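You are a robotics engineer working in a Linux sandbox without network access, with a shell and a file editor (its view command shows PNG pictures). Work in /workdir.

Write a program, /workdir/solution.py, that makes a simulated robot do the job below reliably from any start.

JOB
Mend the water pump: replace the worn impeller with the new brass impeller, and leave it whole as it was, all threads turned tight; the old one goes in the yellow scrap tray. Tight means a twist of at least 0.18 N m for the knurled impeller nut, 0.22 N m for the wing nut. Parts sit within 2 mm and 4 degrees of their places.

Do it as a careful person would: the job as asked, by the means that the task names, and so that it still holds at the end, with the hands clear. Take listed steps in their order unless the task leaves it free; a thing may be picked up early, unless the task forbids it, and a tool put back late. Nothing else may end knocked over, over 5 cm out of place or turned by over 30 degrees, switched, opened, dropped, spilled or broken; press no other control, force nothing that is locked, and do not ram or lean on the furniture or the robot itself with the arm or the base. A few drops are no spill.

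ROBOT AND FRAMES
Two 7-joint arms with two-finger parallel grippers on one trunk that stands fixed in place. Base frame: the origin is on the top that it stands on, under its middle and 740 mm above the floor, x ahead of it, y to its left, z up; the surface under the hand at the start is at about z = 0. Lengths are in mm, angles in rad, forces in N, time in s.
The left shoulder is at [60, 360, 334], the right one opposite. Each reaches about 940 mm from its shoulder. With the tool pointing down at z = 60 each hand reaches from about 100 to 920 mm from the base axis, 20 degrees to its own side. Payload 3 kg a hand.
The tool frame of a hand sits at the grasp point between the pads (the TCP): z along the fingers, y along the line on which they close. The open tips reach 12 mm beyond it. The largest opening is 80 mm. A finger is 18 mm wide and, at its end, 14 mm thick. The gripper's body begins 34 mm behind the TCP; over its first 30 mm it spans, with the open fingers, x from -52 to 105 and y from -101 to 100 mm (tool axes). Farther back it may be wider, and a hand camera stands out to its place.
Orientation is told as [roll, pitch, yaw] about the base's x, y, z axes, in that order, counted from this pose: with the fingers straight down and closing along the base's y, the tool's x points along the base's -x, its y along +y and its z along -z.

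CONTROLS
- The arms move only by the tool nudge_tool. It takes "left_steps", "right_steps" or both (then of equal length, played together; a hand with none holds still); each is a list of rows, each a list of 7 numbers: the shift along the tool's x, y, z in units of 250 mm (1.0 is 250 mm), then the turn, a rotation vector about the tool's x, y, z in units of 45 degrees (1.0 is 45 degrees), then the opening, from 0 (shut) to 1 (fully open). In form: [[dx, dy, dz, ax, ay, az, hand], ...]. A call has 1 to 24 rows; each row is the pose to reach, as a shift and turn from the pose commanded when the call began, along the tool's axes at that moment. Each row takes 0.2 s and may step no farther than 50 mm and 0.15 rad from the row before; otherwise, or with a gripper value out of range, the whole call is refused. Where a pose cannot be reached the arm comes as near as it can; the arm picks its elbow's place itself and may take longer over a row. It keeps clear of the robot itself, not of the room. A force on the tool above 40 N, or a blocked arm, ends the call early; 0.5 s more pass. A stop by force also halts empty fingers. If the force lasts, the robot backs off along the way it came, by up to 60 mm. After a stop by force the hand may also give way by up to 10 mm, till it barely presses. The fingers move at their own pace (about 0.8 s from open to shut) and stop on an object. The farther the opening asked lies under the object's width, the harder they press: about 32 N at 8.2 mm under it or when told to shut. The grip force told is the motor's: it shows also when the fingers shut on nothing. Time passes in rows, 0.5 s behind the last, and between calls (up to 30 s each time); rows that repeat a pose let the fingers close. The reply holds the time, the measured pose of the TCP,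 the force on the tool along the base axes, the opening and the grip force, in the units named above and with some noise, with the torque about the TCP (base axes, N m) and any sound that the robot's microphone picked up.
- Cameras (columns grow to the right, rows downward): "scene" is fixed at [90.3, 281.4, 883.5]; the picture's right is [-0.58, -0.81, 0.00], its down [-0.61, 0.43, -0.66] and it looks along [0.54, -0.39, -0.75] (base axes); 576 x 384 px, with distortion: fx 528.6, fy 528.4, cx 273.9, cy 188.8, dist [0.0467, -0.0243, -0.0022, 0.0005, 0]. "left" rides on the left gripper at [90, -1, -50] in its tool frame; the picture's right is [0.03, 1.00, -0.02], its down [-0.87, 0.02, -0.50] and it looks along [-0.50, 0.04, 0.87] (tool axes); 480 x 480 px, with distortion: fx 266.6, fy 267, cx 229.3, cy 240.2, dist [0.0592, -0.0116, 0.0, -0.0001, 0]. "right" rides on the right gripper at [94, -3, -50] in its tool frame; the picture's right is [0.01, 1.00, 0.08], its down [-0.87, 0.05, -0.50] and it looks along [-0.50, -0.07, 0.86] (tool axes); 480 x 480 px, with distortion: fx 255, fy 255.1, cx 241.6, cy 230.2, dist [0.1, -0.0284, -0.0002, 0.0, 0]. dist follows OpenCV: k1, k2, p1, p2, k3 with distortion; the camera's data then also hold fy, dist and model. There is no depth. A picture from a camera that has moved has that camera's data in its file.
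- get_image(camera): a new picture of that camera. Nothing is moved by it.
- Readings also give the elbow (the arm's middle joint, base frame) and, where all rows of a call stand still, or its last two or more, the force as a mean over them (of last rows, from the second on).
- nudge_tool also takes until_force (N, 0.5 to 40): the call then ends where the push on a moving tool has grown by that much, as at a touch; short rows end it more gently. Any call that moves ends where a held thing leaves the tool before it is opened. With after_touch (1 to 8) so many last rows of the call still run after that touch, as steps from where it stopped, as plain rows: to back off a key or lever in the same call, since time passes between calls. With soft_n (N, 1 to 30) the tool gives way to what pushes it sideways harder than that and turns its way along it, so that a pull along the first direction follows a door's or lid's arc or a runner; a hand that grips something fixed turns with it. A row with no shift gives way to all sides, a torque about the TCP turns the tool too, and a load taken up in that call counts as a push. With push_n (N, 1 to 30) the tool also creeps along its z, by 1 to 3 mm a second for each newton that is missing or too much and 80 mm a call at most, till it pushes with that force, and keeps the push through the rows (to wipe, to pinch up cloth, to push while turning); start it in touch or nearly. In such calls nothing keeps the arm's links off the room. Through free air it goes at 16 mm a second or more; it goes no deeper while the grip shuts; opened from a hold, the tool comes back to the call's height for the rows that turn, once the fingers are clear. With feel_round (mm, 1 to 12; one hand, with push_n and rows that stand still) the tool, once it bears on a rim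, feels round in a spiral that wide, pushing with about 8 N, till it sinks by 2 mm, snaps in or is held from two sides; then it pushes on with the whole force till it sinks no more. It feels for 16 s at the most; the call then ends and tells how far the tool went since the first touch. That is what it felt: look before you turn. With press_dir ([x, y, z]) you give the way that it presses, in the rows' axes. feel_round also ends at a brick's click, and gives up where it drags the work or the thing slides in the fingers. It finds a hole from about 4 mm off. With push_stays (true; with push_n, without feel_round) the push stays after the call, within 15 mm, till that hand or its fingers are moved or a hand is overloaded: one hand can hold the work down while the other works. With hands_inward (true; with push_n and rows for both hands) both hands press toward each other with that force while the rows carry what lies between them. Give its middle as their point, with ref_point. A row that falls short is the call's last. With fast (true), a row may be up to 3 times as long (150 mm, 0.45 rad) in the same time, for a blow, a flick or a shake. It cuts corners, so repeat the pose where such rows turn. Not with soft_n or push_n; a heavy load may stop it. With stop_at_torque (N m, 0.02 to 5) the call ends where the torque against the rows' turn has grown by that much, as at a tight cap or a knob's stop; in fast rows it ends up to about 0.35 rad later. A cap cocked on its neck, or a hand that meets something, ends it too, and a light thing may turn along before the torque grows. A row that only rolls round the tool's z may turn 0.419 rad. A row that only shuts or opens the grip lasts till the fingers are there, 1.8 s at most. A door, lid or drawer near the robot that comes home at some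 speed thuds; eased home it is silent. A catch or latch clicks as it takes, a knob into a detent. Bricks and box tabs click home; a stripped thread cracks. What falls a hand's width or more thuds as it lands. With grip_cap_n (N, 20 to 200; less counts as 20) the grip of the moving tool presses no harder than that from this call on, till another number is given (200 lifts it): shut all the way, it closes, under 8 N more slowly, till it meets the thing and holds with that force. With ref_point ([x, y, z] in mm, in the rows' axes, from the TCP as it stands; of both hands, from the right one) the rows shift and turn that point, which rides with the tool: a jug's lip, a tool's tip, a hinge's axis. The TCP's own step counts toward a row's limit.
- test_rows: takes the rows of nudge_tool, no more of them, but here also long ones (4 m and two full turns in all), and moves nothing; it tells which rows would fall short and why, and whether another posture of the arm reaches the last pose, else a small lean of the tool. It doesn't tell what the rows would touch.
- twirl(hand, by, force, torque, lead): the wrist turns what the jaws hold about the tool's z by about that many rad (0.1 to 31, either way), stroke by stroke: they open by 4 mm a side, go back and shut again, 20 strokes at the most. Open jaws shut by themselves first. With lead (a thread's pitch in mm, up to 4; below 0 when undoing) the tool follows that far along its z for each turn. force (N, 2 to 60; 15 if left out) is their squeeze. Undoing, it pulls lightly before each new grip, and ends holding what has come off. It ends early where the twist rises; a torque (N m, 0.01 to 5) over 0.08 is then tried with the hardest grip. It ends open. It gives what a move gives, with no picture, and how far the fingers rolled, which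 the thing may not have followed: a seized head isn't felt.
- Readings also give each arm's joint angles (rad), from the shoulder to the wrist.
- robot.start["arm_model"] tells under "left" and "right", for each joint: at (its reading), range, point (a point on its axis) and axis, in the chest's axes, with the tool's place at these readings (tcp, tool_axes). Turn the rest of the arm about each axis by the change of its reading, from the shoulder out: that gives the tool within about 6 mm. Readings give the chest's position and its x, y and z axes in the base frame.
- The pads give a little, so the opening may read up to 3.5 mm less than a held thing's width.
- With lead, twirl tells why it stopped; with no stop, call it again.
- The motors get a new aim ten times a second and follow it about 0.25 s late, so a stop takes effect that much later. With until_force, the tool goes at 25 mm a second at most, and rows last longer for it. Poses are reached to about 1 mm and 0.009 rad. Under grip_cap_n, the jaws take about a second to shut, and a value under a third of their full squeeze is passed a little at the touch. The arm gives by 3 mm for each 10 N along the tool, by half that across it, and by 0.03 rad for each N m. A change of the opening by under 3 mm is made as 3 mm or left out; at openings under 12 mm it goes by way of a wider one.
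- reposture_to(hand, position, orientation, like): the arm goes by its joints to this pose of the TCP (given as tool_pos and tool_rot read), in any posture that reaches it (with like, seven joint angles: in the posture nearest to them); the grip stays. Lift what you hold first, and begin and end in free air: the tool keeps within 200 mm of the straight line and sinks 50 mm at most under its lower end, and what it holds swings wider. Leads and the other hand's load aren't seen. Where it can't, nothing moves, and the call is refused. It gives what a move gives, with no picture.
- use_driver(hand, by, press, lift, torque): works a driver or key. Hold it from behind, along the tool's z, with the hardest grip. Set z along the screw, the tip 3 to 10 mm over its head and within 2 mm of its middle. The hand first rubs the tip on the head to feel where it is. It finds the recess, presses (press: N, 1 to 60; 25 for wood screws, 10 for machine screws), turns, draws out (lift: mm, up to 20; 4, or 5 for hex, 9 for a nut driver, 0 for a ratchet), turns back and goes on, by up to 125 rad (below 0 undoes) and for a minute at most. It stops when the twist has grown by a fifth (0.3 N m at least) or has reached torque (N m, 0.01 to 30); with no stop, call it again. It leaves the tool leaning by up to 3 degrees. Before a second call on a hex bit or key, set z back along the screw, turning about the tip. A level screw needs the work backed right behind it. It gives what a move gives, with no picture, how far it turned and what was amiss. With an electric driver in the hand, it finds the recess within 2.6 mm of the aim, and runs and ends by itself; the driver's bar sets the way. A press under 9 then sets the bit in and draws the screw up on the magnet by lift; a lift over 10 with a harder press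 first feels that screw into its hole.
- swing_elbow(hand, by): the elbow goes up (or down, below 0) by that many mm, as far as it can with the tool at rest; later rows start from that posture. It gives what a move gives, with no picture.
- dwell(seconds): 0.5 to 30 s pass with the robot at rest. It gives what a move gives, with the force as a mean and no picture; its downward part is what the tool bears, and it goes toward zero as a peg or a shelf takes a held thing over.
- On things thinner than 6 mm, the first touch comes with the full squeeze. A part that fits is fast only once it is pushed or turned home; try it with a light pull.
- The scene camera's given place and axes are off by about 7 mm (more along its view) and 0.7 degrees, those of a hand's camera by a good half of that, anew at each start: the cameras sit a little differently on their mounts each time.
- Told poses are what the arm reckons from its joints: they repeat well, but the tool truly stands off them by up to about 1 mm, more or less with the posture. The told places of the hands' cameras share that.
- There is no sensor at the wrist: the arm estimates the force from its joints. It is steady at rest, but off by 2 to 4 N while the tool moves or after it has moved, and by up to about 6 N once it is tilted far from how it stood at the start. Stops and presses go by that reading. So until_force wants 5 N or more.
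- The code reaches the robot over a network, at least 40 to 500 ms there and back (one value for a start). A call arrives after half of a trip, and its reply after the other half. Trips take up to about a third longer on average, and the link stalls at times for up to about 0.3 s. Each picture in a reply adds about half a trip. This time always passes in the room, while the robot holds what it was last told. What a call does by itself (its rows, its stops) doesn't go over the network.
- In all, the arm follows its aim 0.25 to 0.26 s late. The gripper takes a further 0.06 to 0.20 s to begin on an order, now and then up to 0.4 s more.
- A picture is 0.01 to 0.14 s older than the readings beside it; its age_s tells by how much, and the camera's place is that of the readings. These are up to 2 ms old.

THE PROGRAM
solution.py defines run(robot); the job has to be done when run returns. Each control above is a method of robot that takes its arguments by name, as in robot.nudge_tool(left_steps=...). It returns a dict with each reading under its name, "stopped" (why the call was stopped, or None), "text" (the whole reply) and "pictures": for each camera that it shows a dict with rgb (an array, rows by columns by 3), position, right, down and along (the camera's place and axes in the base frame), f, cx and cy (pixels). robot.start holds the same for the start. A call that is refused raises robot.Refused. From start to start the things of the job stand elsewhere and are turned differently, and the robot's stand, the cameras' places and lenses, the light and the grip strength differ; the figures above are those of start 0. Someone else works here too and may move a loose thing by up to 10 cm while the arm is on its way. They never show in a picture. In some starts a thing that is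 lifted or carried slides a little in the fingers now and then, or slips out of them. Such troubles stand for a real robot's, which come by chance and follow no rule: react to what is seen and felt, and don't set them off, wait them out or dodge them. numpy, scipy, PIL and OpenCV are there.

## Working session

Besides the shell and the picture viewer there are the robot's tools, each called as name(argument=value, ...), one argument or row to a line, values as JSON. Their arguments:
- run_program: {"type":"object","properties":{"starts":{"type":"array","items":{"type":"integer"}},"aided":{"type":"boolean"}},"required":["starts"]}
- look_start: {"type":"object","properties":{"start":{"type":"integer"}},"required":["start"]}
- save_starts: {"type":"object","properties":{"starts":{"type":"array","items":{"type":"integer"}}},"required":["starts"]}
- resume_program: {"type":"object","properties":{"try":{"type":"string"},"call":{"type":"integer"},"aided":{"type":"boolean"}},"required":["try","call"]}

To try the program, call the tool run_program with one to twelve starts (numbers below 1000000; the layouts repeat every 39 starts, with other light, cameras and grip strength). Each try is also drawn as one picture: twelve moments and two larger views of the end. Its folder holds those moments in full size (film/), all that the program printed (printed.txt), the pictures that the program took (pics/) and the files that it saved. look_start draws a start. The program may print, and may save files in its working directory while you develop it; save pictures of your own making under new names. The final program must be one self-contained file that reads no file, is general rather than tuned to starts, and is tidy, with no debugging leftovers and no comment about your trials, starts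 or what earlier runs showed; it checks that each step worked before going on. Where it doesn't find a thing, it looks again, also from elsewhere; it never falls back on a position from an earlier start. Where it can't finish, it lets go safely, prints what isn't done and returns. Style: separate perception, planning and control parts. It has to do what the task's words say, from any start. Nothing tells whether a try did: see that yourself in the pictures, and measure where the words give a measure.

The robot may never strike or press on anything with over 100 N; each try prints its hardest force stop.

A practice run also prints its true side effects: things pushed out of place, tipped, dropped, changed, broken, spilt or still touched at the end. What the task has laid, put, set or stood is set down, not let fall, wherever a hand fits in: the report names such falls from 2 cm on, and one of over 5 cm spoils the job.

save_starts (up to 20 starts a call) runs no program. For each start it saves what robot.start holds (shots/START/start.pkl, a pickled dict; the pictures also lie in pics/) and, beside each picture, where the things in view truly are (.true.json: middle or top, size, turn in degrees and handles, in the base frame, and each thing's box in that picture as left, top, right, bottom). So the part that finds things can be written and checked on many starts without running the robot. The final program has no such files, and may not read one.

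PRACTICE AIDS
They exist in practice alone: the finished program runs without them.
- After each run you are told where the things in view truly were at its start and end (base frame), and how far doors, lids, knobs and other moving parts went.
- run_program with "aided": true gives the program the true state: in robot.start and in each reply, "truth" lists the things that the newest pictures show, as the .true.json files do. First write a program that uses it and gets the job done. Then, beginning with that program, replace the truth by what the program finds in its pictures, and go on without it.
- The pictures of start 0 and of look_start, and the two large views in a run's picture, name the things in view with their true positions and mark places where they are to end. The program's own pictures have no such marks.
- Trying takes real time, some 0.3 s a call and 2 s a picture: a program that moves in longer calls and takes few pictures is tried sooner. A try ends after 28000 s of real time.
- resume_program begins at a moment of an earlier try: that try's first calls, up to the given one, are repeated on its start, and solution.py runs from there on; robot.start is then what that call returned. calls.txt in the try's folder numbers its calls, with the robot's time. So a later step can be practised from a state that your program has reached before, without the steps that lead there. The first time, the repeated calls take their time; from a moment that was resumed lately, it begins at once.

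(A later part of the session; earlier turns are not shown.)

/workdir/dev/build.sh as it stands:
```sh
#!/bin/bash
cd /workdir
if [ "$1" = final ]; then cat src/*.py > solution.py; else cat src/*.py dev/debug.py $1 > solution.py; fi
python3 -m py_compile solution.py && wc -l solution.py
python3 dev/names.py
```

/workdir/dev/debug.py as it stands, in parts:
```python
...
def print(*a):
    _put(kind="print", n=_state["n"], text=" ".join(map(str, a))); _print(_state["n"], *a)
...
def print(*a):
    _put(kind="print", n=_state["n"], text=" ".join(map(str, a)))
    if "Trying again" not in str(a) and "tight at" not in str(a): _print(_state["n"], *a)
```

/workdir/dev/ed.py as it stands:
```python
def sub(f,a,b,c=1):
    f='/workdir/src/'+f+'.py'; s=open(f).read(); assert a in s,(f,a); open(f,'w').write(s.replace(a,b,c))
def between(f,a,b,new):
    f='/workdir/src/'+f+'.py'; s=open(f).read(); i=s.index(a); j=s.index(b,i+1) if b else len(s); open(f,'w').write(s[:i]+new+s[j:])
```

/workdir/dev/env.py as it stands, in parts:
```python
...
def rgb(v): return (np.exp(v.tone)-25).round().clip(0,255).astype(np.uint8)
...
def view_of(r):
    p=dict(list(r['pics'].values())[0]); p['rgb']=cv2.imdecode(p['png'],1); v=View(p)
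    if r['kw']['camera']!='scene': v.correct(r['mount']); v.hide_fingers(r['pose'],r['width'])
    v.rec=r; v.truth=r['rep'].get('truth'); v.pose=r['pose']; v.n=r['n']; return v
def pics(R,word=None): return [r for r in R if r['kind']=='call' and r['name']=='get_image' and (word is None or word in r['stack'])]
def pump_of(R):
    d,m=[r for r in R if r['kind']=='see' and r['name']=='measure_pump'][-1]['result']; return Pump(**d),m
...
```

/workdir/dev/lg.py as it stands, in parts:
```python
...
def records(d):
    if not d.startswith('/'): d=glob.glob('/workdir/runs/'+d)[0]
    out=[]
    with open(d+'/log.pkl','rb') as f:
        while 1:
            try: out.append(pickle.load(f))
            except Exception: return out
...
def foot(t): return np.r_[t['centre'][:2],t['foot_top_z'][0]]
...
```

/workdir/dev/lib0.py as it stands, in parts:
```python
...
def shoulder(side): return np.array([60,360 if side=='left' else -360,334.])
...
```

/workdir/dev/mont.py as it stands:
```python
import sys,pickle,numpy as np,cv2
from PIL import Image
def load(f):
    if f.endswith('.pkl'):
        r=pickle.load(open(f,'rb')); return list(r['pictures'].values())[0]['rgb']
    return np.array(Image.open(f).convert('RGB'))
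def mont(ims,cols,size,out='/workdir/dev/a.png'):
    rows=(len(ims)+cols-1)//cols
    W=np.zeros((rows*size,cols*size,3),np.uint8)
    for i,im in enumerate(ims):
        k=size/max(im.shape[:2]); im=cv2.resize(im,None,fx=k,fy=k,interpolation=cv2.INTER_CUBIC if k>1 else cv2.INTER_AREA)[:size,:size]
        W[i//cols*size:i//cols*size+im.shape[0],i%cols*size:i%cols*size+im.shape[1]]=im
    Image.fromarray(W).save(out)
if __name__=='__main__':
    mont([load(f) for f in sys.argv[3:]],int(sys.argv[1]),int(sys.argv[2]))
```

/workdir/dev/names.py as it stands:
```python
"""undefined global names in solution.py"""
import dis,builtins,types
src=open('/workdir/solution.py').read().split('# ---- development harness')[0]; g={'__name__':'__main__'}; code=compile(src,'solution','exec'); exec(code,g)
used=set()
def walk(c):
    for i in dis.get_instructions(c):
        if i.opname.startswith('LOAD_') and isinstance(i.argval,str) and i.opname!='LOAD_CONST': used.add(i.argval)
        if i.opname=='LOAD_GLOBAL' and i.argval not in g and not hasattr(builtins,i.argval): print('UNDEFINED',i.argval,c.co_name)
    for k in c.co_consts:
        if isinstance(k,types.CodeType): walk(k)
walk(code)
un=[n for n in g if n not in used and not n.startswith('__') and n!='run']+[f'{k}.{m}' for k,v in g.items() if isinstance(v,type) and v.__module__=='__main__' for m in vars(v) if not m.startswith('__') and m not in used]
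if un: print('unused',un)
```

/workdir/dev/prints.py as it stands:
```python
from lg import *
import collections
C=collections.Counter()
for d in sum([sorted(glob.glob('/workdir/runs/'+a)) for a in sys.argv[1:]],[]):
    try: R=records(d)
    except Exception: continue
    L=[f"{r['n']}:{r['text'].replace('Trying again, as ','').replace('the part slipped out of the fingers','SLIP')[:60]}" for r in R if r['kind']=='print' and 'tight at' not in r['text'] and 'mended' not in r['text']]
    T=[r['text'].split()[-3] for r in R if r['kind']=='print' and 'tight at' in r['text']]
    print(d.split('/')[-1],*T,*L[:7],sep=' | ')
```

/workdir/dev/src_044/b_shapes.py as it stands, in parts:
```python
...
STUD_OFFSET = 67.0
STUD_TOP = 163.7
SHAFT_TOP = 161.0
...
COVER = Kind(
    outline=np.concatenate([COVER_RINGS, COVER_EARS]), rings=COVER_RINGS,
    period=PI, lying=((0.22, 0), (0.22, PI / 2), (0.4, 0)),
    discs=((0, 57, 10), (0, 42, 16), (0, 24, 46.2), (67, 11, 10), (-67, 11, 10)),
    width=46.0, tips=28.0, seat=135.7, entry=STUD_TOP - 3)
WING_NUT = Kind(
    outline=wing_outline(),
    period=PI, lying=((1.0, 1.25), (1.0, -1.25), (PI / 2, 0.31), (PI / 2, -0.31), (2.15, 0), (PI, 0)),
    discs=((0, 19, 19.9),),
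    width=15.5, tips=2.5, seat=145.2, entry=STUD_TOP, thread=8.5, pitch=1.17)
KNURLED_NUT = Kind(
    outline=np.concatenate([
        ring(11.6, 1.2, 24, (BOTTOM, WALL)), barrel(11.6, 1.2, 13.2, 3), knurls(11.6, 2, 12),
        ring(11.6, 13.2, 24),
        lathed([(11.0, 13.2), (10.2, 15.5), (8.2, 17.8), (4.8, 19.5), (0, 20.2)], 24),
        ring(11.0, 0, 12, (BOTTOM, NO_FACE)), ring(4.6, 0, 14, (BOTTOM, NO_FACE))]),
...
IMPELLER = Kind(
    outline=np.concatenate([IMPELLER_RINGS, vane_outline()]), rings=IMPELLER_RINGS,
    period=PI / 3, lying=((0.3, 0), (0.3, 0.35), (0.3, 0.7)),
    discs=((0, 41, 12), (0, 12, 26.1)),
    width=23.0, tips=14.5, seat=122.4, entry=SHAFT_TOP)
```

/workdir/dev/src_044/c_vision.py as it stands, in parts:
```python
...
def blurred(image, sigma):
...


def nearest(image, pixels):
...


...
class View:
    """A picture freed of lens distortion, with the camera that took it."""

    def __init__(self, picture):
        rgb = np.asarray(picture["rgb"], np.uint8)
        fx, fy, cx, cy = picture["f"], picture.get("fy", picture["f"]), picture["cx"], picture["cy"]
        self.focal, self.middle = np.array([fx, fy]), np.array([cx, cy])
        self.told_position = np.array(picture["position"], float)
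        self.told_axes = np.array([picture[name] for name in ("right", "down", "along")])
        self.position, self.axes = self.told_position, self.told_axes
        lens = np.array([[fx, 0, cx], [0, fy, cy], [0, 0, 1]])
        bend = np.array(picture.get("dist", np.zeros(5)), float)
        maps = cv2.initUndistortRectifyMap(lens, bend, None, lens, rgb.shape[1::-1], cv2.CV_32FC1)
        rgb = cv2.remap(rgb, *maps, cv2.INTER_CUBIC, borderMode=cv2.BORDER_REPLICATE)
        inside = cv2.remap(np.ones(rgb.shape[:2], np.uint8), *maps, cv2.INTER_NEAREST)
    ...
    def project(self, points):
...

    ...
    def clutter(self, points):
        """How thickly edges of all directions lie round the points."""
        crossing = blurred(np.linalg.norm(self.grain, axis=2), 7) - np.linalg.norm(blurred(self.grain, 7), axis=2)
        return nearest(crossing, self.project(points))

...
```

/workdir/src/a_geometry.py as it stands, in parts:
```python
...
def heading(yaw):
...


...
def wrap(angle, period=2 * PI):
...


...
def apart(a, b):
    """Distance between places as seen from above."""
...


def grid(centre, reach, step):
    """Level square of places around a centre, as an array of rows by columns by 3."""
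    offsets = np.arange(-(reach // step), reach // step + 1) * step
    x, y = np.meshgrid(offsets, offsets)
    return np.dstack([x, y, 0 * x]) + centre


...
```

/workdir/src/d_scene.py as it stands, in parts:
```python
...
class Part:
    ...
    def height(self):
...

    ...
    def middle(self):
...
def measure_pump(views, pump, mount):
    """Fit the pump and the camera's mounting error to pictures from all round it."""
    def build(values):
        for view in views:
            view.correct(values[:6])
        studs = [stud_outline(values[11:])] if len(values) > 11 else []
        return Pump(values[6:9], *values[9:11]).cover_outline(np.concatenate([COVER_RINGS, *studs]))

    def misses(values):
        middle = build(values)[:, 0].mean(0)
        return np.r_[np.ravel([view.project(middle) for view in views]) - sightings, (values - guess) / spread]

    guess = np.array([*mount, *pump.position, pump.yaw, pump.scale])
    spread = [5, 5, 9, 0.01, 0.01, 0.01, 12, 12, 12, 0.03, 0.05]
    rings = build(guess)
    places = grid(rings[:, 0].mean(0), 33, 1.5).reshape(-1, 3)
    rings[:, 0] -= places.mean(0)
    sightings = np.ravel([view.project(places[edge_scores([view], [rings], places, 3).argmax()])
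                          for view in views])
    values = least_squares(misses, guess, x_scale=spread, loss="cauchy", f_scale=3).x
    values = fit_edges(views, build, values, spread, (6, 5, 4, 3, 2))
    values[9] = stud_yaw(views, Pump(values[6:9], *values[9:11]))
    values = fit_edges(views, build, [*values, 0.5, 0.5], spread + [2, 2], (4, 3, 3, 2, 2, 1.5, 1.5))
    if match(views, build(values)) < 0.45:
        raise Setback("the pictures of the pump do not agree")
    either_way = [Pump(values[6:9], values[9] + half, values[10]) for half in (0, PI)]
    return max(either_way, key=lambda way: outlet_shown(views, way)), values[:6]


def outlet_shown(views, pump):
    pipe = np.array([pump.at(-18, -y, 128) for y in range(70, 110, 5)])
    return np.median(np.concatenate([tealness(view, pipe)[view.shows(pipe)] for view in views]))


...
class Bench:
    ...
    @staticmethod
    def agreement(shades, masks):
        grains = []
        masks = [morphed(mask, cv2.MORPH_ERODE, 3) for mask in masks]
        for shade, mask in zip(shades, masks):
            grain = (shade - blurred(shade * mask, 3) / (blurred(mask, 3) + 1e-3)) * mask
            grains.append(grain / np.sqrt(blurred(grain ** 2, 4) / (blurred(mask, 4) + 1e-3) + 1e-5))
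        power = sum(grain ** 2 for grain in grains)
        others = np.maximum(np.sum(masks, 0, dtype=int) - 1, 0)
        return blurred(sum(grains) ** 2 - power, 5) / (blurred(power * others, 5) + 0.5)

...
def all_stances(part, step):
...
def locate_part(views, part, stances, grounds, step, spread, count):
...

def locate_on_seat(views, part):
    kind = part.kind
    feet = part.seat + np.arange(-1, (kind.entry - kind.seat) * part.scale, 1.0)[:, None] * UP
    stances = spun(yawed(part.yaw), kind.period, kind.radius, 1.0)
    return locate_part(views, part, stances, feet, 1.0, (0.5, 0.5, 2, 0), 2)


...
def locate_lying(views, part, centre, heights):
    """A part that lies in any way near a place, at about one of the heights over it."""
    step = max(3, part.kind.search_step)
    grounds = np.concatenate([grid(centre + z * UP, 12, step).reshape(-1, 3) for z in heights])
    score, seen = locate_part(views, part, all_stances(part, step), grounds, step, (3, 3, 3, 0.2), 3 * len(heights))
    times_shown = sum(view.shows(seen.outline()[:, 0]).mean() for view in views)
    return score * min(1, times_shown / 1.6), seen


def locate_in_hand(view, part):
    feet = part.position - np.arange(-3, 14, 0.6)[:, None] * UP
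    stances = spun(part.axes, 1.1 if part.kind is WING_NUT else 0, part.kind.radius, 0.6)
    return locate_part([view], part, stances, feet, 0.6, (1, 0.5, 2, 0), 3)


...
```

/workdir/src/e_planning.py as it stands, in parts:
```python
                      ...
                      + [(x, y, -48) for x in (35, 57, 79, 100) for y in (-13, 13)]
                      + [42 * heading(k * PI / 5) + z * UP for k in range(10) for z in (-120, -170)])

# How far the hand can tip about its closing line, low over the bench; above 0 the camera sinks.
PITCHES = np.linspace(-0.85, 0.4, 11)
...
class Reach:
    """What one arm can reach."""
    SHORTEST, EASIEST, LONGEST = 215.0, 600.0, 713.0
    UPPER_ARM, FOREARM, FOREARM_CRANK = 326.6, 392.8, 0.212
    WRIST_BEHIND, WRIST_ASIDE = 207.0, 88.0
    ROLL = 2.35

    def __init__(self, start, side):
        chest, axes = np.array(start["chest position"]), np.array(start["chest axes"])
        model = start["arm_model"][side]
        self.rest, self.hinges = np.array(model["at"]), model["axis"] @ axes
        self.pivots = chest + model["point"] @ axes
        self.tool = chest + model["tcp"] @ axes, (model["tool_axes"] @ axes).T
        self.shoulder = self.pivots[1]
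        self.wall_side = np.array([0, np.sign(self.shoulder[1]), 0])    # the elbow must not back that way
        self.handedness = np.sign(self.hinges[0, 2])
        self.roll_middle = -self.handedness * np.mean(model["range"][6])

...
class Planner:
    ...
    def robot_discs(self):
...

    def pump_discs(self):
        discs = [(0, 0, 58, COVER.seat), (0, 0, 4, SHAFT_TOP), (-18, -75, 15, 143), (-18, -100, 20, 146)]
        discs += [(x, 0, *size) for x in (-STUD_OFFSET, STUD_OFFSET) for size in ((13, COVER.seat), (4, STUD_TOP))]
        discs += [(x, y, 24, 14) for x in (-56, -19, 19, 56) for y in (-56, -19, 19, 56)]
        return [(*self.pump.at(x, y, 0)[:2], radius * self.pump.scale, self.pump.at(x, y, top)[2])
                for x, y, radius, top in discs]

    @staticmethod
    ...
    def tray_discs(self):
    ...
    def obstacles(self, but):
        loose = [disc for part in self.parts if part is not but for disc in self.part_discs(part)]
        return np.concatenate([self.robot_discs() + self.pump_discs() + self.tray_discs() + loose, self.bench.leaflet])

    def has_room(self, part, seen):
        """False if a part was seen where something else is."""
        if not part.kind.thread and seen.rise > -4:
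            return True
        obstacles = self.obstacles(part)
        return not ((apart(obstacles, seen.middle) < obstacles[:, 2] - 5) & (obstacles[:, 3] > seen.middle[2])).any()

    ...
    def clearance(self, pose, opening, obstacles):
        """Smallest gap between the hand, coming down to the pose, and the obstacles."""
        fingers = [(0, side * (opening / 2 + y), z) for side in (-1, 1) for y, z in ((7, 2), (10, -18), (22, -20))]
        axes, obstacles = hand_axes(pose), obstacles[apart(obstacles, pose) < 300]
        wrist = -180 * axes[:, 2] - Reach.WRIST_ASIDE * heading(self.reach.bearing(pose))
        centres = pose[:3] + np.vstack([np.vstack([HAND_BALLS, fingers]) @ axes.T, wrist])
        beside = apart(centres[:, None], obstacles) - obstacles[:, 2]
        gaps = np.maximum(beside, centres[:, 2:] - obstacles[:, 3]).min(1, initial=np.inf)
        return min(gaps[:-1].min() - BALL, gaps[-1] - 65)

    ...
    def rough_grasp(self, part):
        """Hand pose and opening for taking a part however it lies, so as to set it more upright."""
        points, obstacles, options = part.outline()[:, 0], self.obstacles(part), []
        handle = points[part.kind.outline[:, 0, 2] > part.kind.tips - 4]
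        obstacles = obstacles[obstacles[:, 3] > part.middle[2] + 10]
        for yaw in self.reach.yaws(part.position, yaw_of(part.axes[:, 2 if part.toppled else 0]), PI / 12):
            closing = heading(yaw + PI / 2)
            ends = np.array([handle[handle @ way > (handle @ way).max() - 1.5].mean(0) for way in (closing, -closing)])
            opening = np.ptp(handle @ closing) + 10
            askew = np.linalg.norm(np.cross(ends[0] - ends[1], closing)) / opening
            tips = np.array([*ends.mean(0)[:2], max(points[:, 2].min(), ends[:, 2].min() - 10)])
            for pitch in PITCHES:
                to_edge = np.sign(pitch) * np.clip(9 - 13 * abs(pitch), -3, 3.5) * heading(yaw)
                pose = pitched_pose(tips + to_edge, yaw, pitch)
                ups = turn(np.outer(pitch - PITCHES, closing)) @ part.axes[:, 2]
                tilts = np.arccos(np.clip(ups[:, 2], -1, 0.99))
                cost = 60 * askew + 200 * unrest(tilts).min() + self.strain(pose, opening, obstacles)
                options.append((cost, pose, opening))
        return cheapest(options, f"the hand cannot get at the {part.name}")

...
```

```bash
cd /workdir/dev && python3 - <<'E'
from ed import *
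sub('c_vision','''        crossing = blurred(np.linalg.norm(self.grain, axis=2), 7) - np.linalg.norm(blurred(self.grain, 7), axis=2)
        return nearest(crossing, self.project(points))''','''        edges = blurred(np.linalg.norm(self.grain, axis=2), 7)
        parallel = np.linalg.norm(blurred(self.grain, 7), axis=2)
        return nearest(edges - parallel, self.project(points))''')
sub('c_vision','''    """A picture freed of lens distortion, with the camera that took it."""
''','''    """A picture freed of lens distortion, with the camera that took it.

    Its tone is the logarithm of the colours. Its grain is the direction of the edges, as a
    vector at twice the angle that is nearly 1 long where the edge is clear.
    """
''')
sub('d_scene','''        return np.r_[np.ravel([view.project(middle) for view in views]) - sightings, (values - guess) / spread]''','''        pixels = np.ravel([view.project(middle) for view in views])
        return np.r_[pixels - sightings, (values - guess) / spread]''')
sub('d_scene','''    score, seen = locate_part(views, part, all_stances(part, step), grounds, step, (3, 3, 3, 0.2), 3 * len(heights))''','''    stances = all_stances(part, step)
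    score, seen = locate_part(views, part, stances, grounds, step, (3, 3, 3, 0.2), 3 * len(heights))''')
sub('d_scene','''    """Fit the pump and the camera's mounting error to pictures from all round it."""
''','''    """Fit the pump and the camera's mounting error to pictures from all round it.

    The values fitted are the mount (6), the pump's place (3), yaw and scale, and the wing nuts' rises.
    """
''')
sub('d_scene','''def locate_on_seat(views, part):
''','''def locate_on_seat(views, part):
    """A part that sits on its studs or shaft, at any height."""
''')
sub('d_scene','''def locate_in_hand(view, part):
''','''def locate_in_hand(view, part):
    """A held part, which may have slid down between the pads."""
''')
sub('d_scene','''def outlet_shown(views, pump):
''','''def outlet_shown(views, pump):
    """How teal the pictures are where the outlet pipe should be."""
''')
sub('d_scene','''    def agreement(shades, masks):
''','''    def agreement(shades, masks):
        """Correlation of the wood's grain between the pictures, cell by cell."""
''')
between('e_planning','    def pump_discs(self):','        return [(*self.pump.at','''    def pump_discs(self):
        """Body, shaft and outlet; lugs and studs; base plate."""
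        discs = [(0, 0, 58, COVER.seat), (0, 0, 4, SHAFT_TOP), (-18, -75, 15, 143), (-18, -100, 20, 146)]
        for x in (-STUD_OFFSET, STUD_OFFSET):
            discs += [(x, 0, 13, COVER.seat), (x, 0, 4, STUD_TOP)]
        discs += [(x, y, 24, 14) for x in (-56, -19, 19, 56) for y in (-56, -19, 19, 56)]
''')
sub('e_planning','''        return np.concatenate([self.robot_discs() + self.pump_discs() + self.tray_discs() + loose, self.bench.leaflet])''','''        fixed = self.robot_discs() + self.pump_discs() + self.tray_discs()
        return np.concatenate([fixed + loose, self.bench.leaflet])''')
sub('e_planning','''        return not ((apart(obstacles, seen.middle) < obstacles[:, 2] - 5) & (obstacles[:, 3] > seen.middle[2])).any()''','''        inside = apart(obstacles, seen.middle) < obstacles[:, 2] - 5
        return not (inside & (obstacles[:, 3] > seen.middle[2])).any()''')
sub('e_planning','''        fingers = [(0, side * (opening / 2 + y), z) for side in (-1, 1) for y, z in ((7, 2), (10, -18), (22, -20))]''','''        fingers = [(0, side * (opening / 2 + y), z) for side in (-1, 1) for y, z in FINGER_BALLS]''')
sub('e_planning','''for z in (-120, -170)])
''','''for z in (-120, -170)])
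FINGER_BALLS = ((7, 2), (10, -18), (22, -20))   # outward from the pad, and along the tool
''')
sub('e_planning','''            ends = np.array([handle[handle @ way > (handle @ way).max() - 1.5].mean(0) for way in (closing, -closing)])
''','''            ends = np.array([outermost(handle, closing), outermost(handle, -closing)])
''')
sub('a_geometry','''def grid(centre''','''def outermost(points, way):
    """The middle of those points that stand out farthest in a direction."""
    return points[points @ way > (points @ way).max() - 1.5].mean(0)


def grid(centre''')
sub('e_planning','''    """What one arm can reach."""
    SHORTEST, EASIEST, LONGEST = 215.0, 600.0, 713.0
''','''    """What one arm can reach. A pose's roll is its yaw, counted from the middle of the wrist's range."""
    SHORTEST, EASIEST, LONGEST = 215.0, 600.0, 713.0
''')
sub('e_planning','''        self.wall_side = np.array([0, np.sign(self.shoulder[1]), 0])    # the elbow must not back that way''','''        self.wall_side = np.array([0, np.sign(self.shoulder[1]), 0])    # the elbow must not go there''')
E
cd .. && dev/build.sh && cat src/*.py | awk 'length>110' | wc -l; cat src/*.py | awk 'length>100' | wc -l; sed -n 1,60p src/e_planning.py
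```

```text
2076 solution.py
0
45
# --------------------------------------------------------------------------------------
# Planning
# --------------------------------------------------------------------------------------

IMPOSSIBLE = 1000.0
TIP_LENGTH, FINGER_WIDTH, WIDEST = 12.0, 18.0, 80.0
CAMERA_AHEAD, CAMERA_BEHIND = 90.0, 50.0
HAND_RADIUS, HEADROOM = 125.0, 40.0
TRUNK = (0, 0)

# The underside of the hand as balls, in the tool's frame: body, plug, camera and wrist.
BALL = 10.0
HAND_BALLS = np.array([(x, y, z) for x in (-12, 12) for y in np.linspace(-91, 91, 11) for z in (-44, -85)]
                      + [(-42, y, z) for y in (-18, 0, 18) for z in (-55, -95)]
                      + [(x, y, -48) for x in (35, 57, 79, 100) for y in (-13, 13)]
                      + [42 * heading(k * PI / 5) + z * UP for k in range(10) for z in (-120, -170)])
FINGER_BALLS = ((7, 2), (10, -18), (22, -20))   # outward from the pad, and along the tool

# How far the hand can tip about its closing line, low over the bench; above 0 the camera sinks.
PITCHES = np.linspace(-0.85, 0.4, 11)


def pitched_pose(tips, yaw, pitch):
    """Hand pose that is straight over a point and has its finger tips as high as that."""
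    height = TIP_LENGTH * math.cos(pitch) + FINGER_WIDTH / 2 * abs(math.sin(pitch))
    return np.array([*tips + height * UP, *pitch * heading(yaw - PI / 2)[:2], yaw])


def opening_for(part):
    return part.width + 15


def working_level(pump):
    """Height that clears the pump; it is greater near the trunk, where the arm dips as it swerves."""
    return pump.at(0, 0, PUMP_TOP)[2] + HEADROOM + 28 * (apart(pump.position, TRUNK) < 350)


def unrest(tilt):
    """How badly a tilt suits for letting a part go: nearly upright is best, flat on its side next."""
    return np.where(tilt < 0.78, tilt, 0.9 + np.abs(tilt - 1.5))


def cheapest(options, complaint):
    """The best of options that each begin with their cost."""
    cost, *choice = min(options, key=lambda option: option[0])
    if cost >= IMPOSSIBLE:
        raise Setback(complaint)
    return choice


class Reach:
    """What one arm can reach. A pose's roll is its yaw, counted from the middle of the wrist's range."""
    SHORTEST, EASIEST, LONGEST = 215.0, 600.0, 713.0
    UPPER_ARM, FOREARM, FOREARM_CRANK = 326.6, 392.8, 0.212
    WRIST_BEHIND, WRIST_ASIDE = 207.0, 88.0
    ROLL = 2.35

    def __init__(self, start, side):
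        chest, axes = np.array(start["chest position"]), np.array(start["chest axes"])
        model = start["arm_model"][side]
```

run_program(
  starts=[117,118,120,121,122,124,125,126,127,129,130,132],
  aided=true,
)

```text
start 117: the program ran to its end; ended at 1493 s after 847 calls; force stops 0; side effects: none; picture: runs/045_start117/film.png
truly, at the start (base frame, mm): new brass impeller middle [545.0, 60.0, 13.0], turned 98.0 degrees; pump inlet cover middle [705.0, -5.0, 158.0], turned -170.0 degrees; knurled impeller nut middle [705.0, -5.0, 158.0], turned -170.0 degrees; wing nut middle [770.0, 6.0, 154.0], turned -170.0 degrees; wing nut middle [639.0, -17.0, 154.0], turned -170.0 degrees; pan top [431.0, -86.0, 4.0], turned -154.0 degrees; leaflet middle [700.0, -284.0, 142.0], turned -169.0 degrees; yellow scrap tray middle [431.0, -86.0, 15.0], turned -154.0 degrees
truly, at the end (base frame, mm): pump inlet cover middle [705.0, -6.0, 158.0], turned -170.0 degrees; wing nut middle [770.0, 6.0, 154.0], turned -34.0 degrees; wing nut middle [639.0, -17.0, 154.0], turned -60.0 degrees; worn impeller middle [430.0, -88.0, 17.0], turned 161.0 degrees; pan top [431.0, -86.0, 4.0], turned -154.0 degrees; yellow scrap tray middle [431.0, -86.0, 15.0], turned -154.0 degrees; leaflet middle [700.0, -284.0, 142.0], turned -169.0 degrees
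846 The pump is mended.

start 118: the program ran to its end; ended at 1448 s after 737 calls; force stops 0; side effects: none; picture: runs/045_start118/film.png
truly, at the start (base frame, mm): new brass impeller middle [357.0, -73.0, 5.0], turned -156.0 degrees; pump inlet cover middle [704.0, -174.0, 171.0], turned -178.0 degrees; knurled impeller nut middle [704.0, -174.0, 173.0], turned 148.0 degrees; wing nut middle [780.0, -170.0, 167.0], turned -65.0 degrees; wing nut middle [628.0, -177.0, 166.0], turned -178.0 degrees; pan top [432.0, -258.0, -6.0], turned 167.0 degrees; yellow scrap tray middle [432.0, -258.0, 6.0], turned 167.0 degrees
truly, at the end (base frame, mm): new brass impeller middle [704.0, -174.0, 145.0], turned -179.0 degrees; pump inlet cover middle [704.0, -174.0, 171.0], turned -178.0 degrees; knurled impeller nut middle [704.0, -174.0, 170.0], turned 136.0 degrees; wing nut middle [780.0, -170.0, 166.0], turned 148.0 degrees; wing nut middle [628.0, -177.0, 166.0], turned 138.0 degrees; worn impeller middle [431.0, -259.0, 9.0], turned 162.0 degrees; pan top [432.0, -258.0, -6.0], turned 167.0 degrees; yellow scrap tray middle [432.0, -258.0, 6.0], turned 167.0 degrees; leaflet middle [704.0, -451.0, 114.0], turned -176.0 degrees
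736 The pump is mended.

start 120: the program ran to its end; ended at 1485 s after 805 calls; force stops 0; side effects: none; picture: runs/045_start120/film.png
truly, at the start (base frame, mm): new brass impeller middle [769.0, 87.0, 6.0], turned -75.0 degrees; pump inlet cover middle [719.0, -71.0, 158.0], turned -168.0 degrees; knurled impeller nut middle [719.0, -71.0, 159.0], turned -59.0 degrees; wing nut middle [787.0, -56.0, 156.0], turned 120.0 degrees; wing nut middle [651.0, -86.0, 155.0], turned -167.0 degrees; pan top [434.0, -82.0, -4.0], turned 149.0 degrees; leaflet middle [798.0, -276.0, 119.0], turned -174.0 degrees
truly, at the end (base frame, mm): new brass impeller middle [719.0, -71.0, 134.0], turned 9.0 degrees; pump inlet cover middle [719.0, -72.0, 158.0], turned -168.0 degrees; knurled impeller nut middle [719.0, -71.0, 158.0], turned -28.0 degrees; wing nut middle [787.0, -56.0, 154.0], turned 133.0 degrees; wing nut middle [651.0, -86.0, 154.0], turned 107.0 degrees; worn impeller middle [435.0, -84.0, 10.0], turned -138.0 degrees; pan top [434.0, -82.0, -4.0], turned 149.0 degrees; yellow scrap tray middle [434.0, -82.0, 7.0], turned 149.0 degrees
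804 The pump is mended.

start 121: the program ran to its end; ended at 1465 s after 780 calls; force stops 0; side effects: none; picture: runs/045_start121/film.png
truly, at the start (base frame, mm): new brass impeller middle [359.0, -50.0, 13.0], turned -98.0 degrees; pump inlet cover middle [685.0, -92.0, 175.0], turned -171.0 degrees; knurled impeller nut middle [685.0, -92.0, 175.0], turned 10.0 degrees; wing nut middle [759.0, -80.0, 173.0], turned 72.0 degrees; wing nut middle [612.0, -103.0, 171.0], turned -171.0 degrees; pan top [416.0, -203.0, 2.0], turned -175.0 degrees; leaflet middle [793.0, -322.0, 138.0], turned -169.0 degrees
truly, at the end (base frame, mm): pump inlet cover middle [685.0, -91.0, 175.0], turned -171.0 degrees; knurled impeller nut middle [685.0, -92.0, 174.0], turned -151.0 degrees; wing nut middle [759.0, -80.0, 171.0], turned -41.0 degrees; wing nut middle [612.0, -103.0, 171.0], turned 153.0 degrees; worn impeller middle [417.0, -204.0, 17.0], turned 163.0 degrees; pan top [416.0, -203.0, 2.0], turned -175.0 degrees; yellow scrap tray middle [416.0, -203.0, 13.0], turned -175.0 degrees; leaflet middle [793.0, -322.0, 138.0], turned -169.0 degrees
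779 The pump is mended.

start 122: the program ran to its end; ended at 1821 s after 787 calls; force stops 0; side effects: none; picture: runs/045_start122/film.png
truly, at the start (base frame, mm): new brass impeller middle [562.0, 323.0, 11.0], turned 83.0 degrees; pump inlet cover middle [757.0, 337.0, 172.0], turned -145.0 degrees; knurled impeller nut middle [757.0, 337.0, 172.0], turned -145.0 degrees; wing nut middle [818.0, 380.0, 169.0], turned 118.0 degrees; wing nut middle [696.0, 295.0, 168.0], turned -145.0 degrees; pan top [574.0, 99.0, 0.0], turned -127.0 degrees; yellow scrap tray middle [574.0, 99.0, 11.0], turned -127.0 degrees
truly, at the end (base frame, mm): pump inlet cover middle [757.0, 338.0, 172.0], turned -146.0 degrees; knurled impeller nut middle [757.0, 337.0, 172.0], turned 95.0 degrees; wing nut middle [818.0, 380.0, 168.0], turned -138.0 degrees; wing nut middle [696.0, 295.0, 168.0], turned 35.0 degrees; worn impeller middle [576.0, 97.0, 14.0], turned -171.0 degrees; pan top [574.0, 99.0, 0.0], turned -127.0 degrees; yellow scrap tray middle [574.0, 99.0, 11.0], turned -127.0 degrees; leaflet middle [924.0, 170.0, 120.0], turned -154.0 degrees
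786 The pump is mended.

start 124: the program ran to its end; ended at 1332 s after 752 calls; force stops 0; side effects: none; picture: runs/045_start124/film.png
truly, at the start (base frame, mm): new brass impeller middle [473.0, 116.0, 7.0], turned -10.0 degrees; pump inlet cover middle [714.0, 52.0, 170.0], turned -166.0 degrees; knurled impeller nut middle [714.0, 52.0, 170.0], turned -166.0 degrees; wing nut middle [787.0, 71.0, 168.0], turned 65.0 degrees; wing nut middle [642.0, 34.0, 168.0], turned -77.0 degrees; pan top [441.0, -115.0, -4.0], turned -123.0 degrees; leaflet middle [816.0, -214.0, 121.0], turned -170.0 degrees; yellow scrap tray middle [441.0, -115.0, 7.0], turned -123.0 degrees
truly, at the end (base frame, mm): pump inlet cover middle [715.0, 52.0, 170.0], turned -166.0 degrees; knurled impeller nut middle [714.0, 52.0, 170.0], turned 86.0 degrees; wing nut middle [787.0, 71.0, 166.0], turned -158.0 degrees; wing nut middle [642.0, 34.0, 166.0], turned -176.0 degrees; worn impeller middle [441.0, -118.0, 11.0], turned 177.0 degrees; pan top [441.0, -115.0, -4.0], turned -123.0 degrees; yellow scrap tray middle [441.0, -115.0, 7.0], turned -123.0 degrees; leaflet middle [816.0, -214.0, 121.0], turned -170.0 degrees
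751 The pump is mended.

start 125: the program ran to its end; ended at 1339 s after 672 calls; force stops 0; side effects: none; picture: runs/045_start125/film.png
truly, at the start (base frame, mm): new brass impeller middle [471.0, 48.0, 11.0], turned -100.0 degrees; pump inlet cover middle [739.0, -4.0, 169.0], turned -170.0 degrees; knurled impeller nut middle [739.0, -4.0, 170.0], turned -100.0 degrees; wing nut middle [811.0, 9.0, 166.0], turned 138.0 degrees; wing nut middle [667.0, -17.0, 167.0], turned 91.0 degrees; pan top [552.0, -94.0, 0.0], turned -176.0 degrees
truly, at the end (base frame, mm): pump inlet cover middle [739.0, -3.0, 169.0], turned -170.0 degrees; knurled impeller nut middle [739.0, -4.0, 169.0], turned -55.0 degrees; wing nut middle [811.0, 9.0, 165.0], turned 170.0 degrees; wing nut middle [667.0, -17.0, 165.0], turned 134.0 degrees; worn impeller middle [551.0, -95.0, 15.0], turned 147.0 degrees; pan top [552.0, -94.0, 0.0], turned -176.0 degrees; yellow scrap tray middle [552.0, -94.0, 12.0], turned -176.0 degrees; leaflet middle [793.0, -279.0, 137.0], turned -171.0 degrees
671 The pump is mended.

start 126: the program ran to its end; ended at 1856 s after 911 calls; force stops 0; side effects: none; picture: runs/045_start126/film.png
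truly, at the start (base frame, mm): new brass impeller middle [453.0, -13.0, 4.0], turned -28.0 degrees; pump inlet cover middle [706.0, -111.0, 163.0], turned -177.0 degrees; knurled impeller nut middle [706.0, -111.0, 163.0], turned 5.0 degrees; wing nut middle [779.0, -107.0, 159.0], turned -177.0 degrees; wing nut middle [633.0, -115.0, 160.0], turned 132.0 degrees; pan top [383.0, -200.0, -6.0], turned -176.0 degrees; leaflet middle [779.0, -361.0, 117.0], turned -174.0 degrees; yellow scrap tray middle [383.0, -200.0, 6.0], turned -176.0 degrees
truly, at the end (base frame, mm): new brass impeller middle [706.0, -111.0, 138.0], turned -56.0 degrees; pump inlet cover middle [707.0, -110.0, 163.0], turned -177.0 degrees; knurled impeller nut middle [706.0, -111.0, 163.0], turned -93.0 degrees; wing nut middle [779.0, -107.0, 159.0], turned 168.0 degrees; wing nut middle [633.0, -115.0, 159.0], turned -175.0 degrees; worn impeller middle [383.0, -201.0, 9.0], turned 174.0 degrees; pan top [383.0, -200.0, -6.0], turned -176.0 degrees; yellow scrap tray middle [383.0, -200.0, 6.0], turned -176.0 degrees
910 The pump is mended.

start 127: the program ran to its end; ended at 1597 s after 817 calls; force stops 0; side effects: none; picture: runs/045_start127/film.png
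truly, at the start (base frame, mm): new brass impeller middle [507.0, 30.0, 7.0], turned 72.0 degrees; pump inlet cover middle [712.0, 18.0, 153.0], turned -167.0 degrees; knurled impeller nut middle [712.0, 18.0, 152.0], turned -167.0 degrees; wing nut middle [778.0, 33.0, 150.0], turned -135.0 degrees; wing nut middle [647.0, 2.0, 150.0], turned -7.0 degrees; pan top [425.0, -145.0, -2.0], turned -154.0 degrees; leaflet middle [797.0, -213.0, 122.0], turned -166.0 degrees; yellow scrap tray middle [425.0, -145.0, 9.0], turned -154.0 degrees
truly, at the end (base frame, mm): pump inlet cover middle [713.0, 18.0, 153.0], turned -167.0 degrees; knurled impeller nut middle [712.0, 18.0, 152.0], turned -82.0 degrees; wing nut middle [778.0, 33.0, 149.0], turned -35.0 degrees; wing nut middle [647.0, 2.0, 149.0], turned -33.0 degrees; worn impeller middle [426.0, -148.0, 11.0], turned 161.0 degrees; pan top [425.0, -145.0, -2.0], turned -154.0 degrees; yellow scrap tray middle [425.0, -145.0, 9.0], turned -154.0 degrees; leaflet middle [797.0, -213.0, 122.0], turned -166.0 degrees
816 The pump is mended.

start 129: the program ran to its end; ended at 1201 s after 663 calls; force stops 0; side effects: none; picture: runs/045_start129/film.png
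truly, at the start (base frame, mm): new brass impeller middle [420.0, -165.0, 7.0], turned 85.0 degrees; pump inlet cover middle [615.0, -292.0, 158.0], turned 172.0 degrees; knurled impeller nut middle [615.0, -292.0, 157.0], turned 172.0 degrees; wing nut middle [683.0, -302.0, 155.0], turned 25.0 degrees; wing nut middle [546.0, -283.0, 154.0], turned 172.0 degrees; pan top [320.0, -337.0, -2.0], turned -178.0 degrees; leaflet middle [569.0, -562.0, 132.0], turned 175.0 degrees
truly, at the end (base frame, mm): pump inlet cover middle [615.0, -293.0, 158.0], turned 172.0 degrees; knurled impeller nut middle [615.0, -292.0, 157.0], turned -167.0 degrees; wing nut middle [683.0, -302.0, 153.0], turned -55.0 degrees; wing nut middle [546.0, -283.0, 153.0], turned -25.0 degrees; worn impeller middle [335.0, -337.0, 11.0], turned 147.0 degrees; pan top [320.0, -337.0, -2.0], turned -178.0 degrees; yellow scrap tray middle [320.0, -337.0, 9.0], turned -178.0 degrees; leaflet middle [569.0, -562.0, 132.0], turned 175.0 degrees
662 The pump is mended.

start 130: the program ran to its end; ended at 1390 s after 771 calls; force stops 0; side effects: none; picture: runs/045_start130/film.png
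truly, at the start (base frame, mm): new brass impeller middle [661.0, 7.0, 6.0], turned -18.0 degrees; pump inlet cover middle [681.0, -153.0, 170.0], turned -178.0 degrees; knurled impeller nut middle [681.0, -153.0, 170.0], turned -178.0 degrees; wing nut middle [757.0, -151.0, 166.0], turned -178.0 degrees; wing nut middle [606.0, -155.0, 167.0], turned 114.0 degrees; pan top [398.0, -169.0, -5.0], turned -165.0 degrees; leaflet middle [606.0, -432.0, 134.0], turned -179.0 degrees
truly, at the end (base frame, mm): new brass impeller middle [681.0, -153.0, 144.0], turned 111.0 degrees; pump inlet cover middle [681.0, -152.0, 170.0], turned -178.0 degrees; knurled impeller nut middle [681.0, -153.0, 170.0], turned -151.0 degrees; wing nut middle [757.0, -151.0, 166.0], turned -19.0 degrees; wing nut middle [606.0, -155.0, 166.0], turned 167.0 degrees; worn impeller middle [400.0, -170.0, 10.0], turned -168.0 degrees; pan top [398.0, -169.0, -5.0], turned -165.0 degrees; yellow scrap tray middle [398.0, -169.0, 6.0], turned -165.0 degrees; leaflet middle [606.0, -432.0, 134.0], turned -179.0 degrees
770 The pump is mended.

start 132: the program ran to its end; ended at 1435 s after 753 calls; force stops 0; side effects: none; picture: runs/045_start132/film.png
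truly, at the start (base frame, mm): new brass impeller middle [471.0, 21.0, 14.0], turned -13.0 degrees; pump inlet cover middle [617.0, -107.0, 178.0], turned -179.0 degrees; knurled impeller nut middle [617.0, -107.0, 178.0], turned -57.0 degrees; wing nut middle [692.0, -105.0, 174.0], turned -83.0 degrees; wing nut middle [542.0, -108.0, 174.0], turned 49.0 degrees; pan top [394.0, -132.0, 4.0], turned -169.0 degrees; leaflet middle [665.0, -373.0, 131.0], turned -173.0 degrees
truly, at the end (base frame, mm): new brass impeller middle [617.0, -107.0, 152.0], turned -59.0 degrees; pump inlet cover middle [617.0, -107.0, 178.0], turned -179.0 degrees; knurled impeller nut middle [617.0, -107.0, 177.0], turned -153.0 degrees; wing nut middle [692.0, -105.0, 173.0], turned -136.0 degrees; wing nut middle [542.0, -108.0, 173.0], turned -116.0 degrees; worn impeller middle [395.0, -132.0, 19.0], turned 177.0 degrees; pan top [394.0, -132.0, 4.0], turned -169.0 degrees; yellow scrap tray middle [394.0, -132.0, 16.0], turned -169.0 degrees; leaflet middle [665.0, -373.0, 131.0], turned -173.0 degrees
752 The pump is mended.
```

```bash
cd /workdir/dev && cat > ok.py <<'E'
"""last true sighting of each part against its seat"""
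from env import *
for d in sorted(sum([glob.glob('/workdir/runs/'+p) for p in sys.argv[1:]],[])):
    R=records(d); pump,_=pump_of(R); last={}; first={}
    for r in R:
        if r['kind'] in('call','start'):
            for t in r['rep'].get('truth') or []:
                n=t['name']
                if n=='wing nut':
                    if t['centre'][2]<100: continue
                    n+=str(int((np.array(t['centre'])-pump.position)@heading(pump.yaw)>0))
                last[n]=t; first.setdefault(n,t)
    o=[]; z0=foot(first['pump inlet cover'])[2]-COVER.seat*pump.scale
    for n,k in (('new brass impeller',IMPELLER),('knurled impeller nut',KNURLED_NUT),('pump inlet cover',COVER),('wing nut0',WING_NUT),('wing nut1',WING_NUT)):
        t=last[n]; ref=first[n if 'wing' in n else 'pump inlet cover']
        o.append(f"{n.split()[-1][:4]} {apart(t['centre'],ref['centre']):.1f}/{foot(t)[2]-z0-k.seat*pump.scale:.1f}/t{t['tilt']}")
    print(d.split('/')[-1],*o,'yaw',wrap(last['pump inlet cover']['yaw']-first['pump inlet cover']['yaw'],360),sep=' | ')
E
python3 ok.py '045*'; python3 prints.py '045*'
```

```text
045_start117 | impe 1.0/0.3/t0 | nut 0.0/-0.6/t0 | cove 1.0/0.0/t0 | nut0 0.0/-0.5/t0 | nut1 0.0/-0.5/t0 | yaw | 0.0
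045_start118 | impe 0.0/0.1/t0 | nut 0.0/-0.5/t0 | cove 0.0/0.0/t0 | nut0 0.0/-0.8/t0 | nut1 0.0/-0.8/t0 | yaw | 0.0
045_start120 | impe 0.0/-0.2/t0 | nut 0.0/-0.1/t0 | cove 1.0/0.0/t0 | nut0 0.0/0.1/t0 | nut1 0.0/0.1/t0 | yaw | 0.0
045_start121 | impe 0.0/0.8/t0 | nut 0.0/-0.1/t0 | cove 1.0/0.0/t0 | nut0 0.0/0.4/t0 | nut1 0.0/0.4/t0 | yaw | 0.0
045_start122 | impe 1.0/-0.2/t0 | nut 0.0/-1.1/t0 | cove 1.0/0.0/t0 | nut0 0.0/-0.5/t0 | nut1 0.0/-0.5/t0 | yaw | -1.0
045_start124 | impe 1.0/-0.1/t0 | nut 0.0/-1.2/t0 | cove 1.0/-1.0/t0 | nut0 0.0/-0.6/t0 | nut1 0.0/-0.6/t0 | yaw | 0.0
045_start125 | impe 1.0/0.5/t0 | nut 0.0/-0.8/t0 | cove 1.0/0.0/t0 | nut0 0.0/-0.3/t0 | nut1 0.0/-0.3/t0 | yaw | 0.0
045_start126 | impe 0.0/0.5/t0 | nut 0.0/-0.8/t0 | cove 1.4/0.0/t0 | nut0 0.0/-0.4/t0 | nut1 0.0/-0.4/t0 | yaw | 0.0
045_start127 | impe 1.0/-0.7/t0 | nut 0.0/-0.6/t0 | cove 1.0/0.0/t0 | nut0 0.0/-0.5/t0 | nut1 0.0/-0.5/t0 | yaw | 0.0
045_start129 | impe 0.0/-0.3/t0 | nut 0.0/-1.0/t0 | cove 1.0/0.0/t0 | nut0 0.0/-0.8/t0 | nut1 0.0/-0.8/t0 | yaw | 0.0
045_start130 | impe 0.0/0.0/t0 | nut 0.0/-0.4/t0 | cove 1.0/0.0/t0 | nut0 0.0/0.3/t0 | nut1 0.0/0.3/t0 | yaw | 0.0
045_start132 | impe 0.0/-0.1/t0 | nut 0.0/-0.2/t0 | cove 0.0/0.0/t0 | nut0 0.0/-0.6/t0 | nut1 0.0/-0.6/t0 | yaw | 0.0
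045_start117 | 0.25 | 0.76 | 0.59
045_start118 | 0.41 | 0.53 | 0.61
045_start120 | 0.59 | 0.65 | 0.82
045_start121 | 0.55 | 0.69 | 0.75
045_start122 | 0.46 | 0.75 | 0.76
045_start124 | 0.56 | 0.84 | 0.88
045_start125 | 0.26 | 1.08 | 0.74 | 453:the fingers missed the cover.
045_start126 | 0.25 | 0.46 | 0.85 | 197:SLIP. | 198:SLIP. | 235:SLIP. | 709:SLIP.
045_start127 | 0.32 | 0.77 | 0.56
045_start129 | 0.52 | 0.63 | 0.63
045_start130 | 0.29 | 0.82 | 0.83
045_start132 | 0.33 | 0.58 | 0.69
```

```bash
cd /workdir/dev && python3 - <<'E'
from env import *
best=[]
for s in ('118','122','126','129'):
    R=records('/workdir/runs/045_start'+s); P=pics(R)
    L=[t for r in P for t in r['rep']['truth'] if t['name']=='leaflet'][0]
    c=np.array(L['centre']); b=None
    for r in P:
        v=view_of(r); px=v.project(c); d=np.linalg.norm(c-v.position)
        sc=np.linalg.norm(px-240)+0.3*d
        if b is None or sc<b[0]: b=(sc,v)
    best.append(rgb(b[1]))
im=np.vstack([np.hstack(best[:2]),np.hstack(best[2:])])
cv2.imwrite('/tmp/l.png',cv2.resize(im[...,::-1],None,fx=1.2,fy=1.2,interpolation=cv2.INTER_CUBIC))
E
```

```text
(no output)
```

View /tmp/l.png

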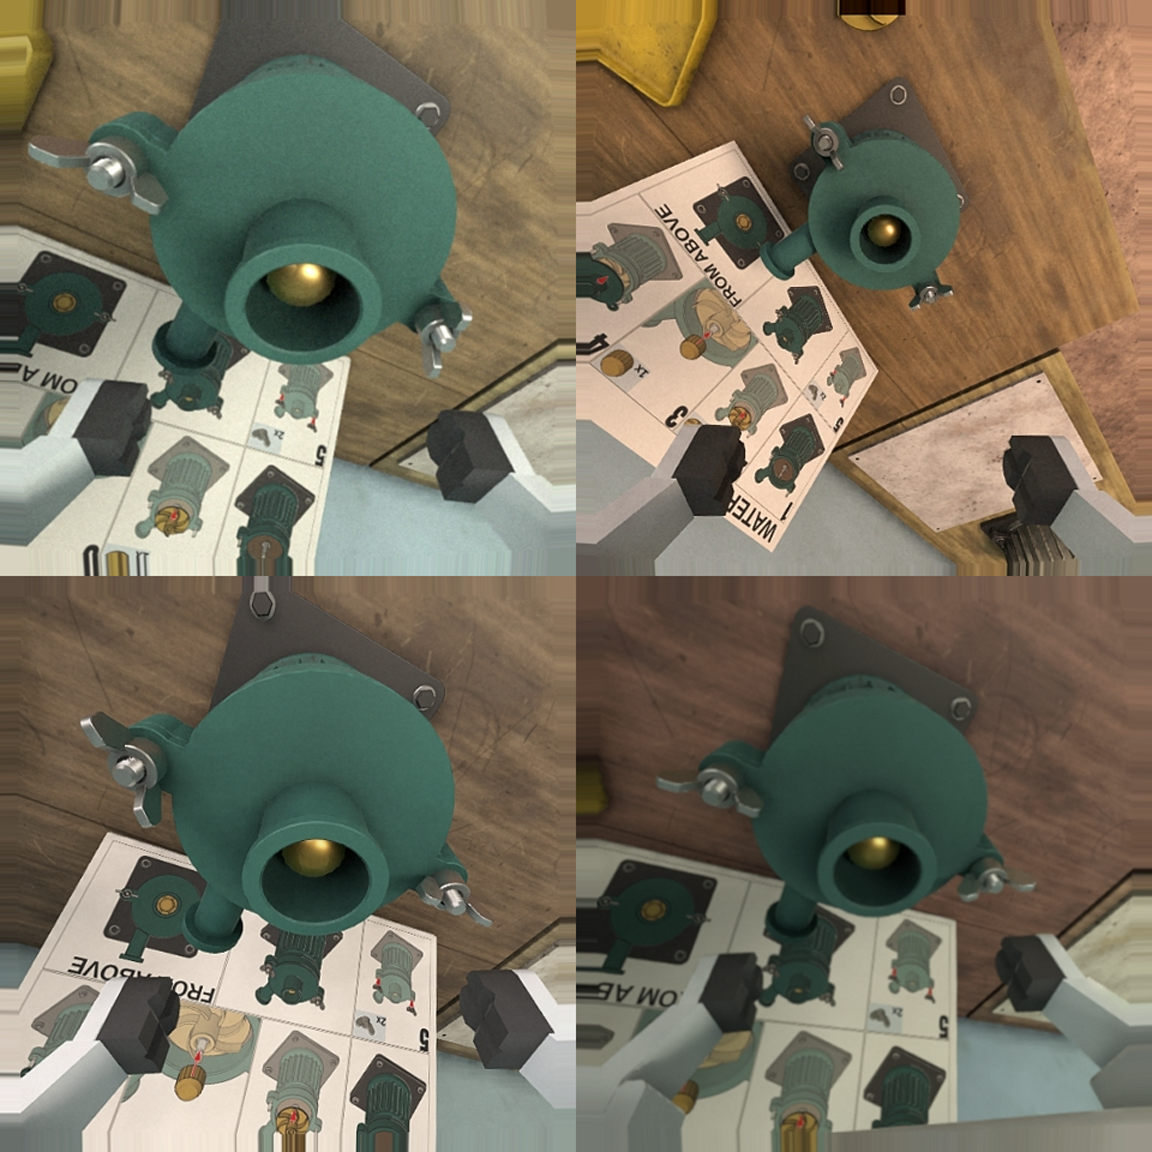

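```bash
cd /workdir/dev && cat > iyaw.py <<'E'
from env import *
for d in sorted(sum([glob.glob('/workdir/runs/'+p) for p in sys.argv[1:]],[])):
    R=records(d); y0=None; seq=[]; w=None
    for r in R:
        if r['kind'] in('call','start'):
            for t in r['rep'].get('truth') or []:
                if t['name']=='pump inlet cover' and y0 is None: y0=t['yaw']
                if t['name']=='worn impeller' and w is None: w=t['yaw']
                if t['name']=='new brass impeller' and y0 is not None and 110<t['centre'][2]<160 and r['kind']=='call' and ('put_on' not in r['stack'] or 'carry' not in r['stack']):
                    e=int(wrap(t['yaw']-y0,60))
                    if not seq or seq[-1][0]!=e: seq.append((e,r['n'],r['stack'][-2]))
    if y0 is not None and w is not None: print(d.split('/')[-1],'worn',wrap(w-y0,360),*[f"{e}@{n}:{s}" for e,n,s in seq[:8]])
E
python3 iyaw.py '040*' '042*' '044*' '045*'
```

```text
040_start0 worn 0.0 -2@513:put_on
040_start2 worn 0.0 0@437:put_on
040_start23 worn 0.0 -1@516:put_on
040_start26 worn 0.0 -1@608:put_on
040_start27 worn 0.0 -2@461:put_on
040_start28 worn 0.0 -2@448:put_on
040_start31 worn 0.0 -1@438:put_on
040_start32 worn 0.0
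040_start34 worn 0.0 0@475:put_on
040_start35 worn 0.0 1@388:put_on 0@389:put_on
040_start36 worn 0.0 2@408:put_on
040_start37 worn 0.0 1@360:put_on
042_start1 worn 0.0 1@431:put_on
042_start110 worn 0.0 -3@395:put_on -2@396:put_on
042_start17 worn 0.0 -1@440:put_on
042_start25 worn 0.0 1@493:put_on
042_start29 worn 0.0 1@392:put_on
042_start32 worn 0.0 -2@368:put_on -3@445:screw_down
042_start38 worn 0.0 1@434:put_on
042_start5 worn 0.0 -2@452:put_on
042_start71 worn 0.0 1@388:put_on
042_start9 worn 0.0 -1@447:put_on
044_start101 worn 0.0 0@543:put_on
044_start116 worn 0.0 1@422:put_on
044_start149 worn 0.0 -4@426:put_on
044_start41 worn 0.0 -2@478:put_on
044_start45 worn 0.0 2@474:put_on
044_start50 worn 0.0 1@422:put_on 0@423:release
044_start53 worn 0.0 0@391:put_on
044_start59 worn 0.0 -1@380:put_on
044_start66 worn 0.0 -1@486:put_on
044_start73 worn 0.0 1@532:put_on
044_start76 worn 0.0 1@425:put_on
044_start94 worn 0.0 1@363:put_on
045_start117 worn 0.0 -3@515:put_on
045_start118 worn 0.0 -1@396:put_on
045_start120 worn 0.0 -3@458:put_on
045_start121 worn 0.0 1@425:put_on
045_start122 worn 0.0 0@450:put_on
045_start124 worn 0.0 0@431:put_on
045_start125 worn 0.0 0@352:put_on
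045_start126 worn 0.0 1@523:put_on
045_start127 worn 0.0 -2@485:put_on
045_start129 worn 0.0 1@382:put_on
045_start130 worn 0.0 -11@457:put_on
045_start132 worn 0.0 0@440:put_on
```

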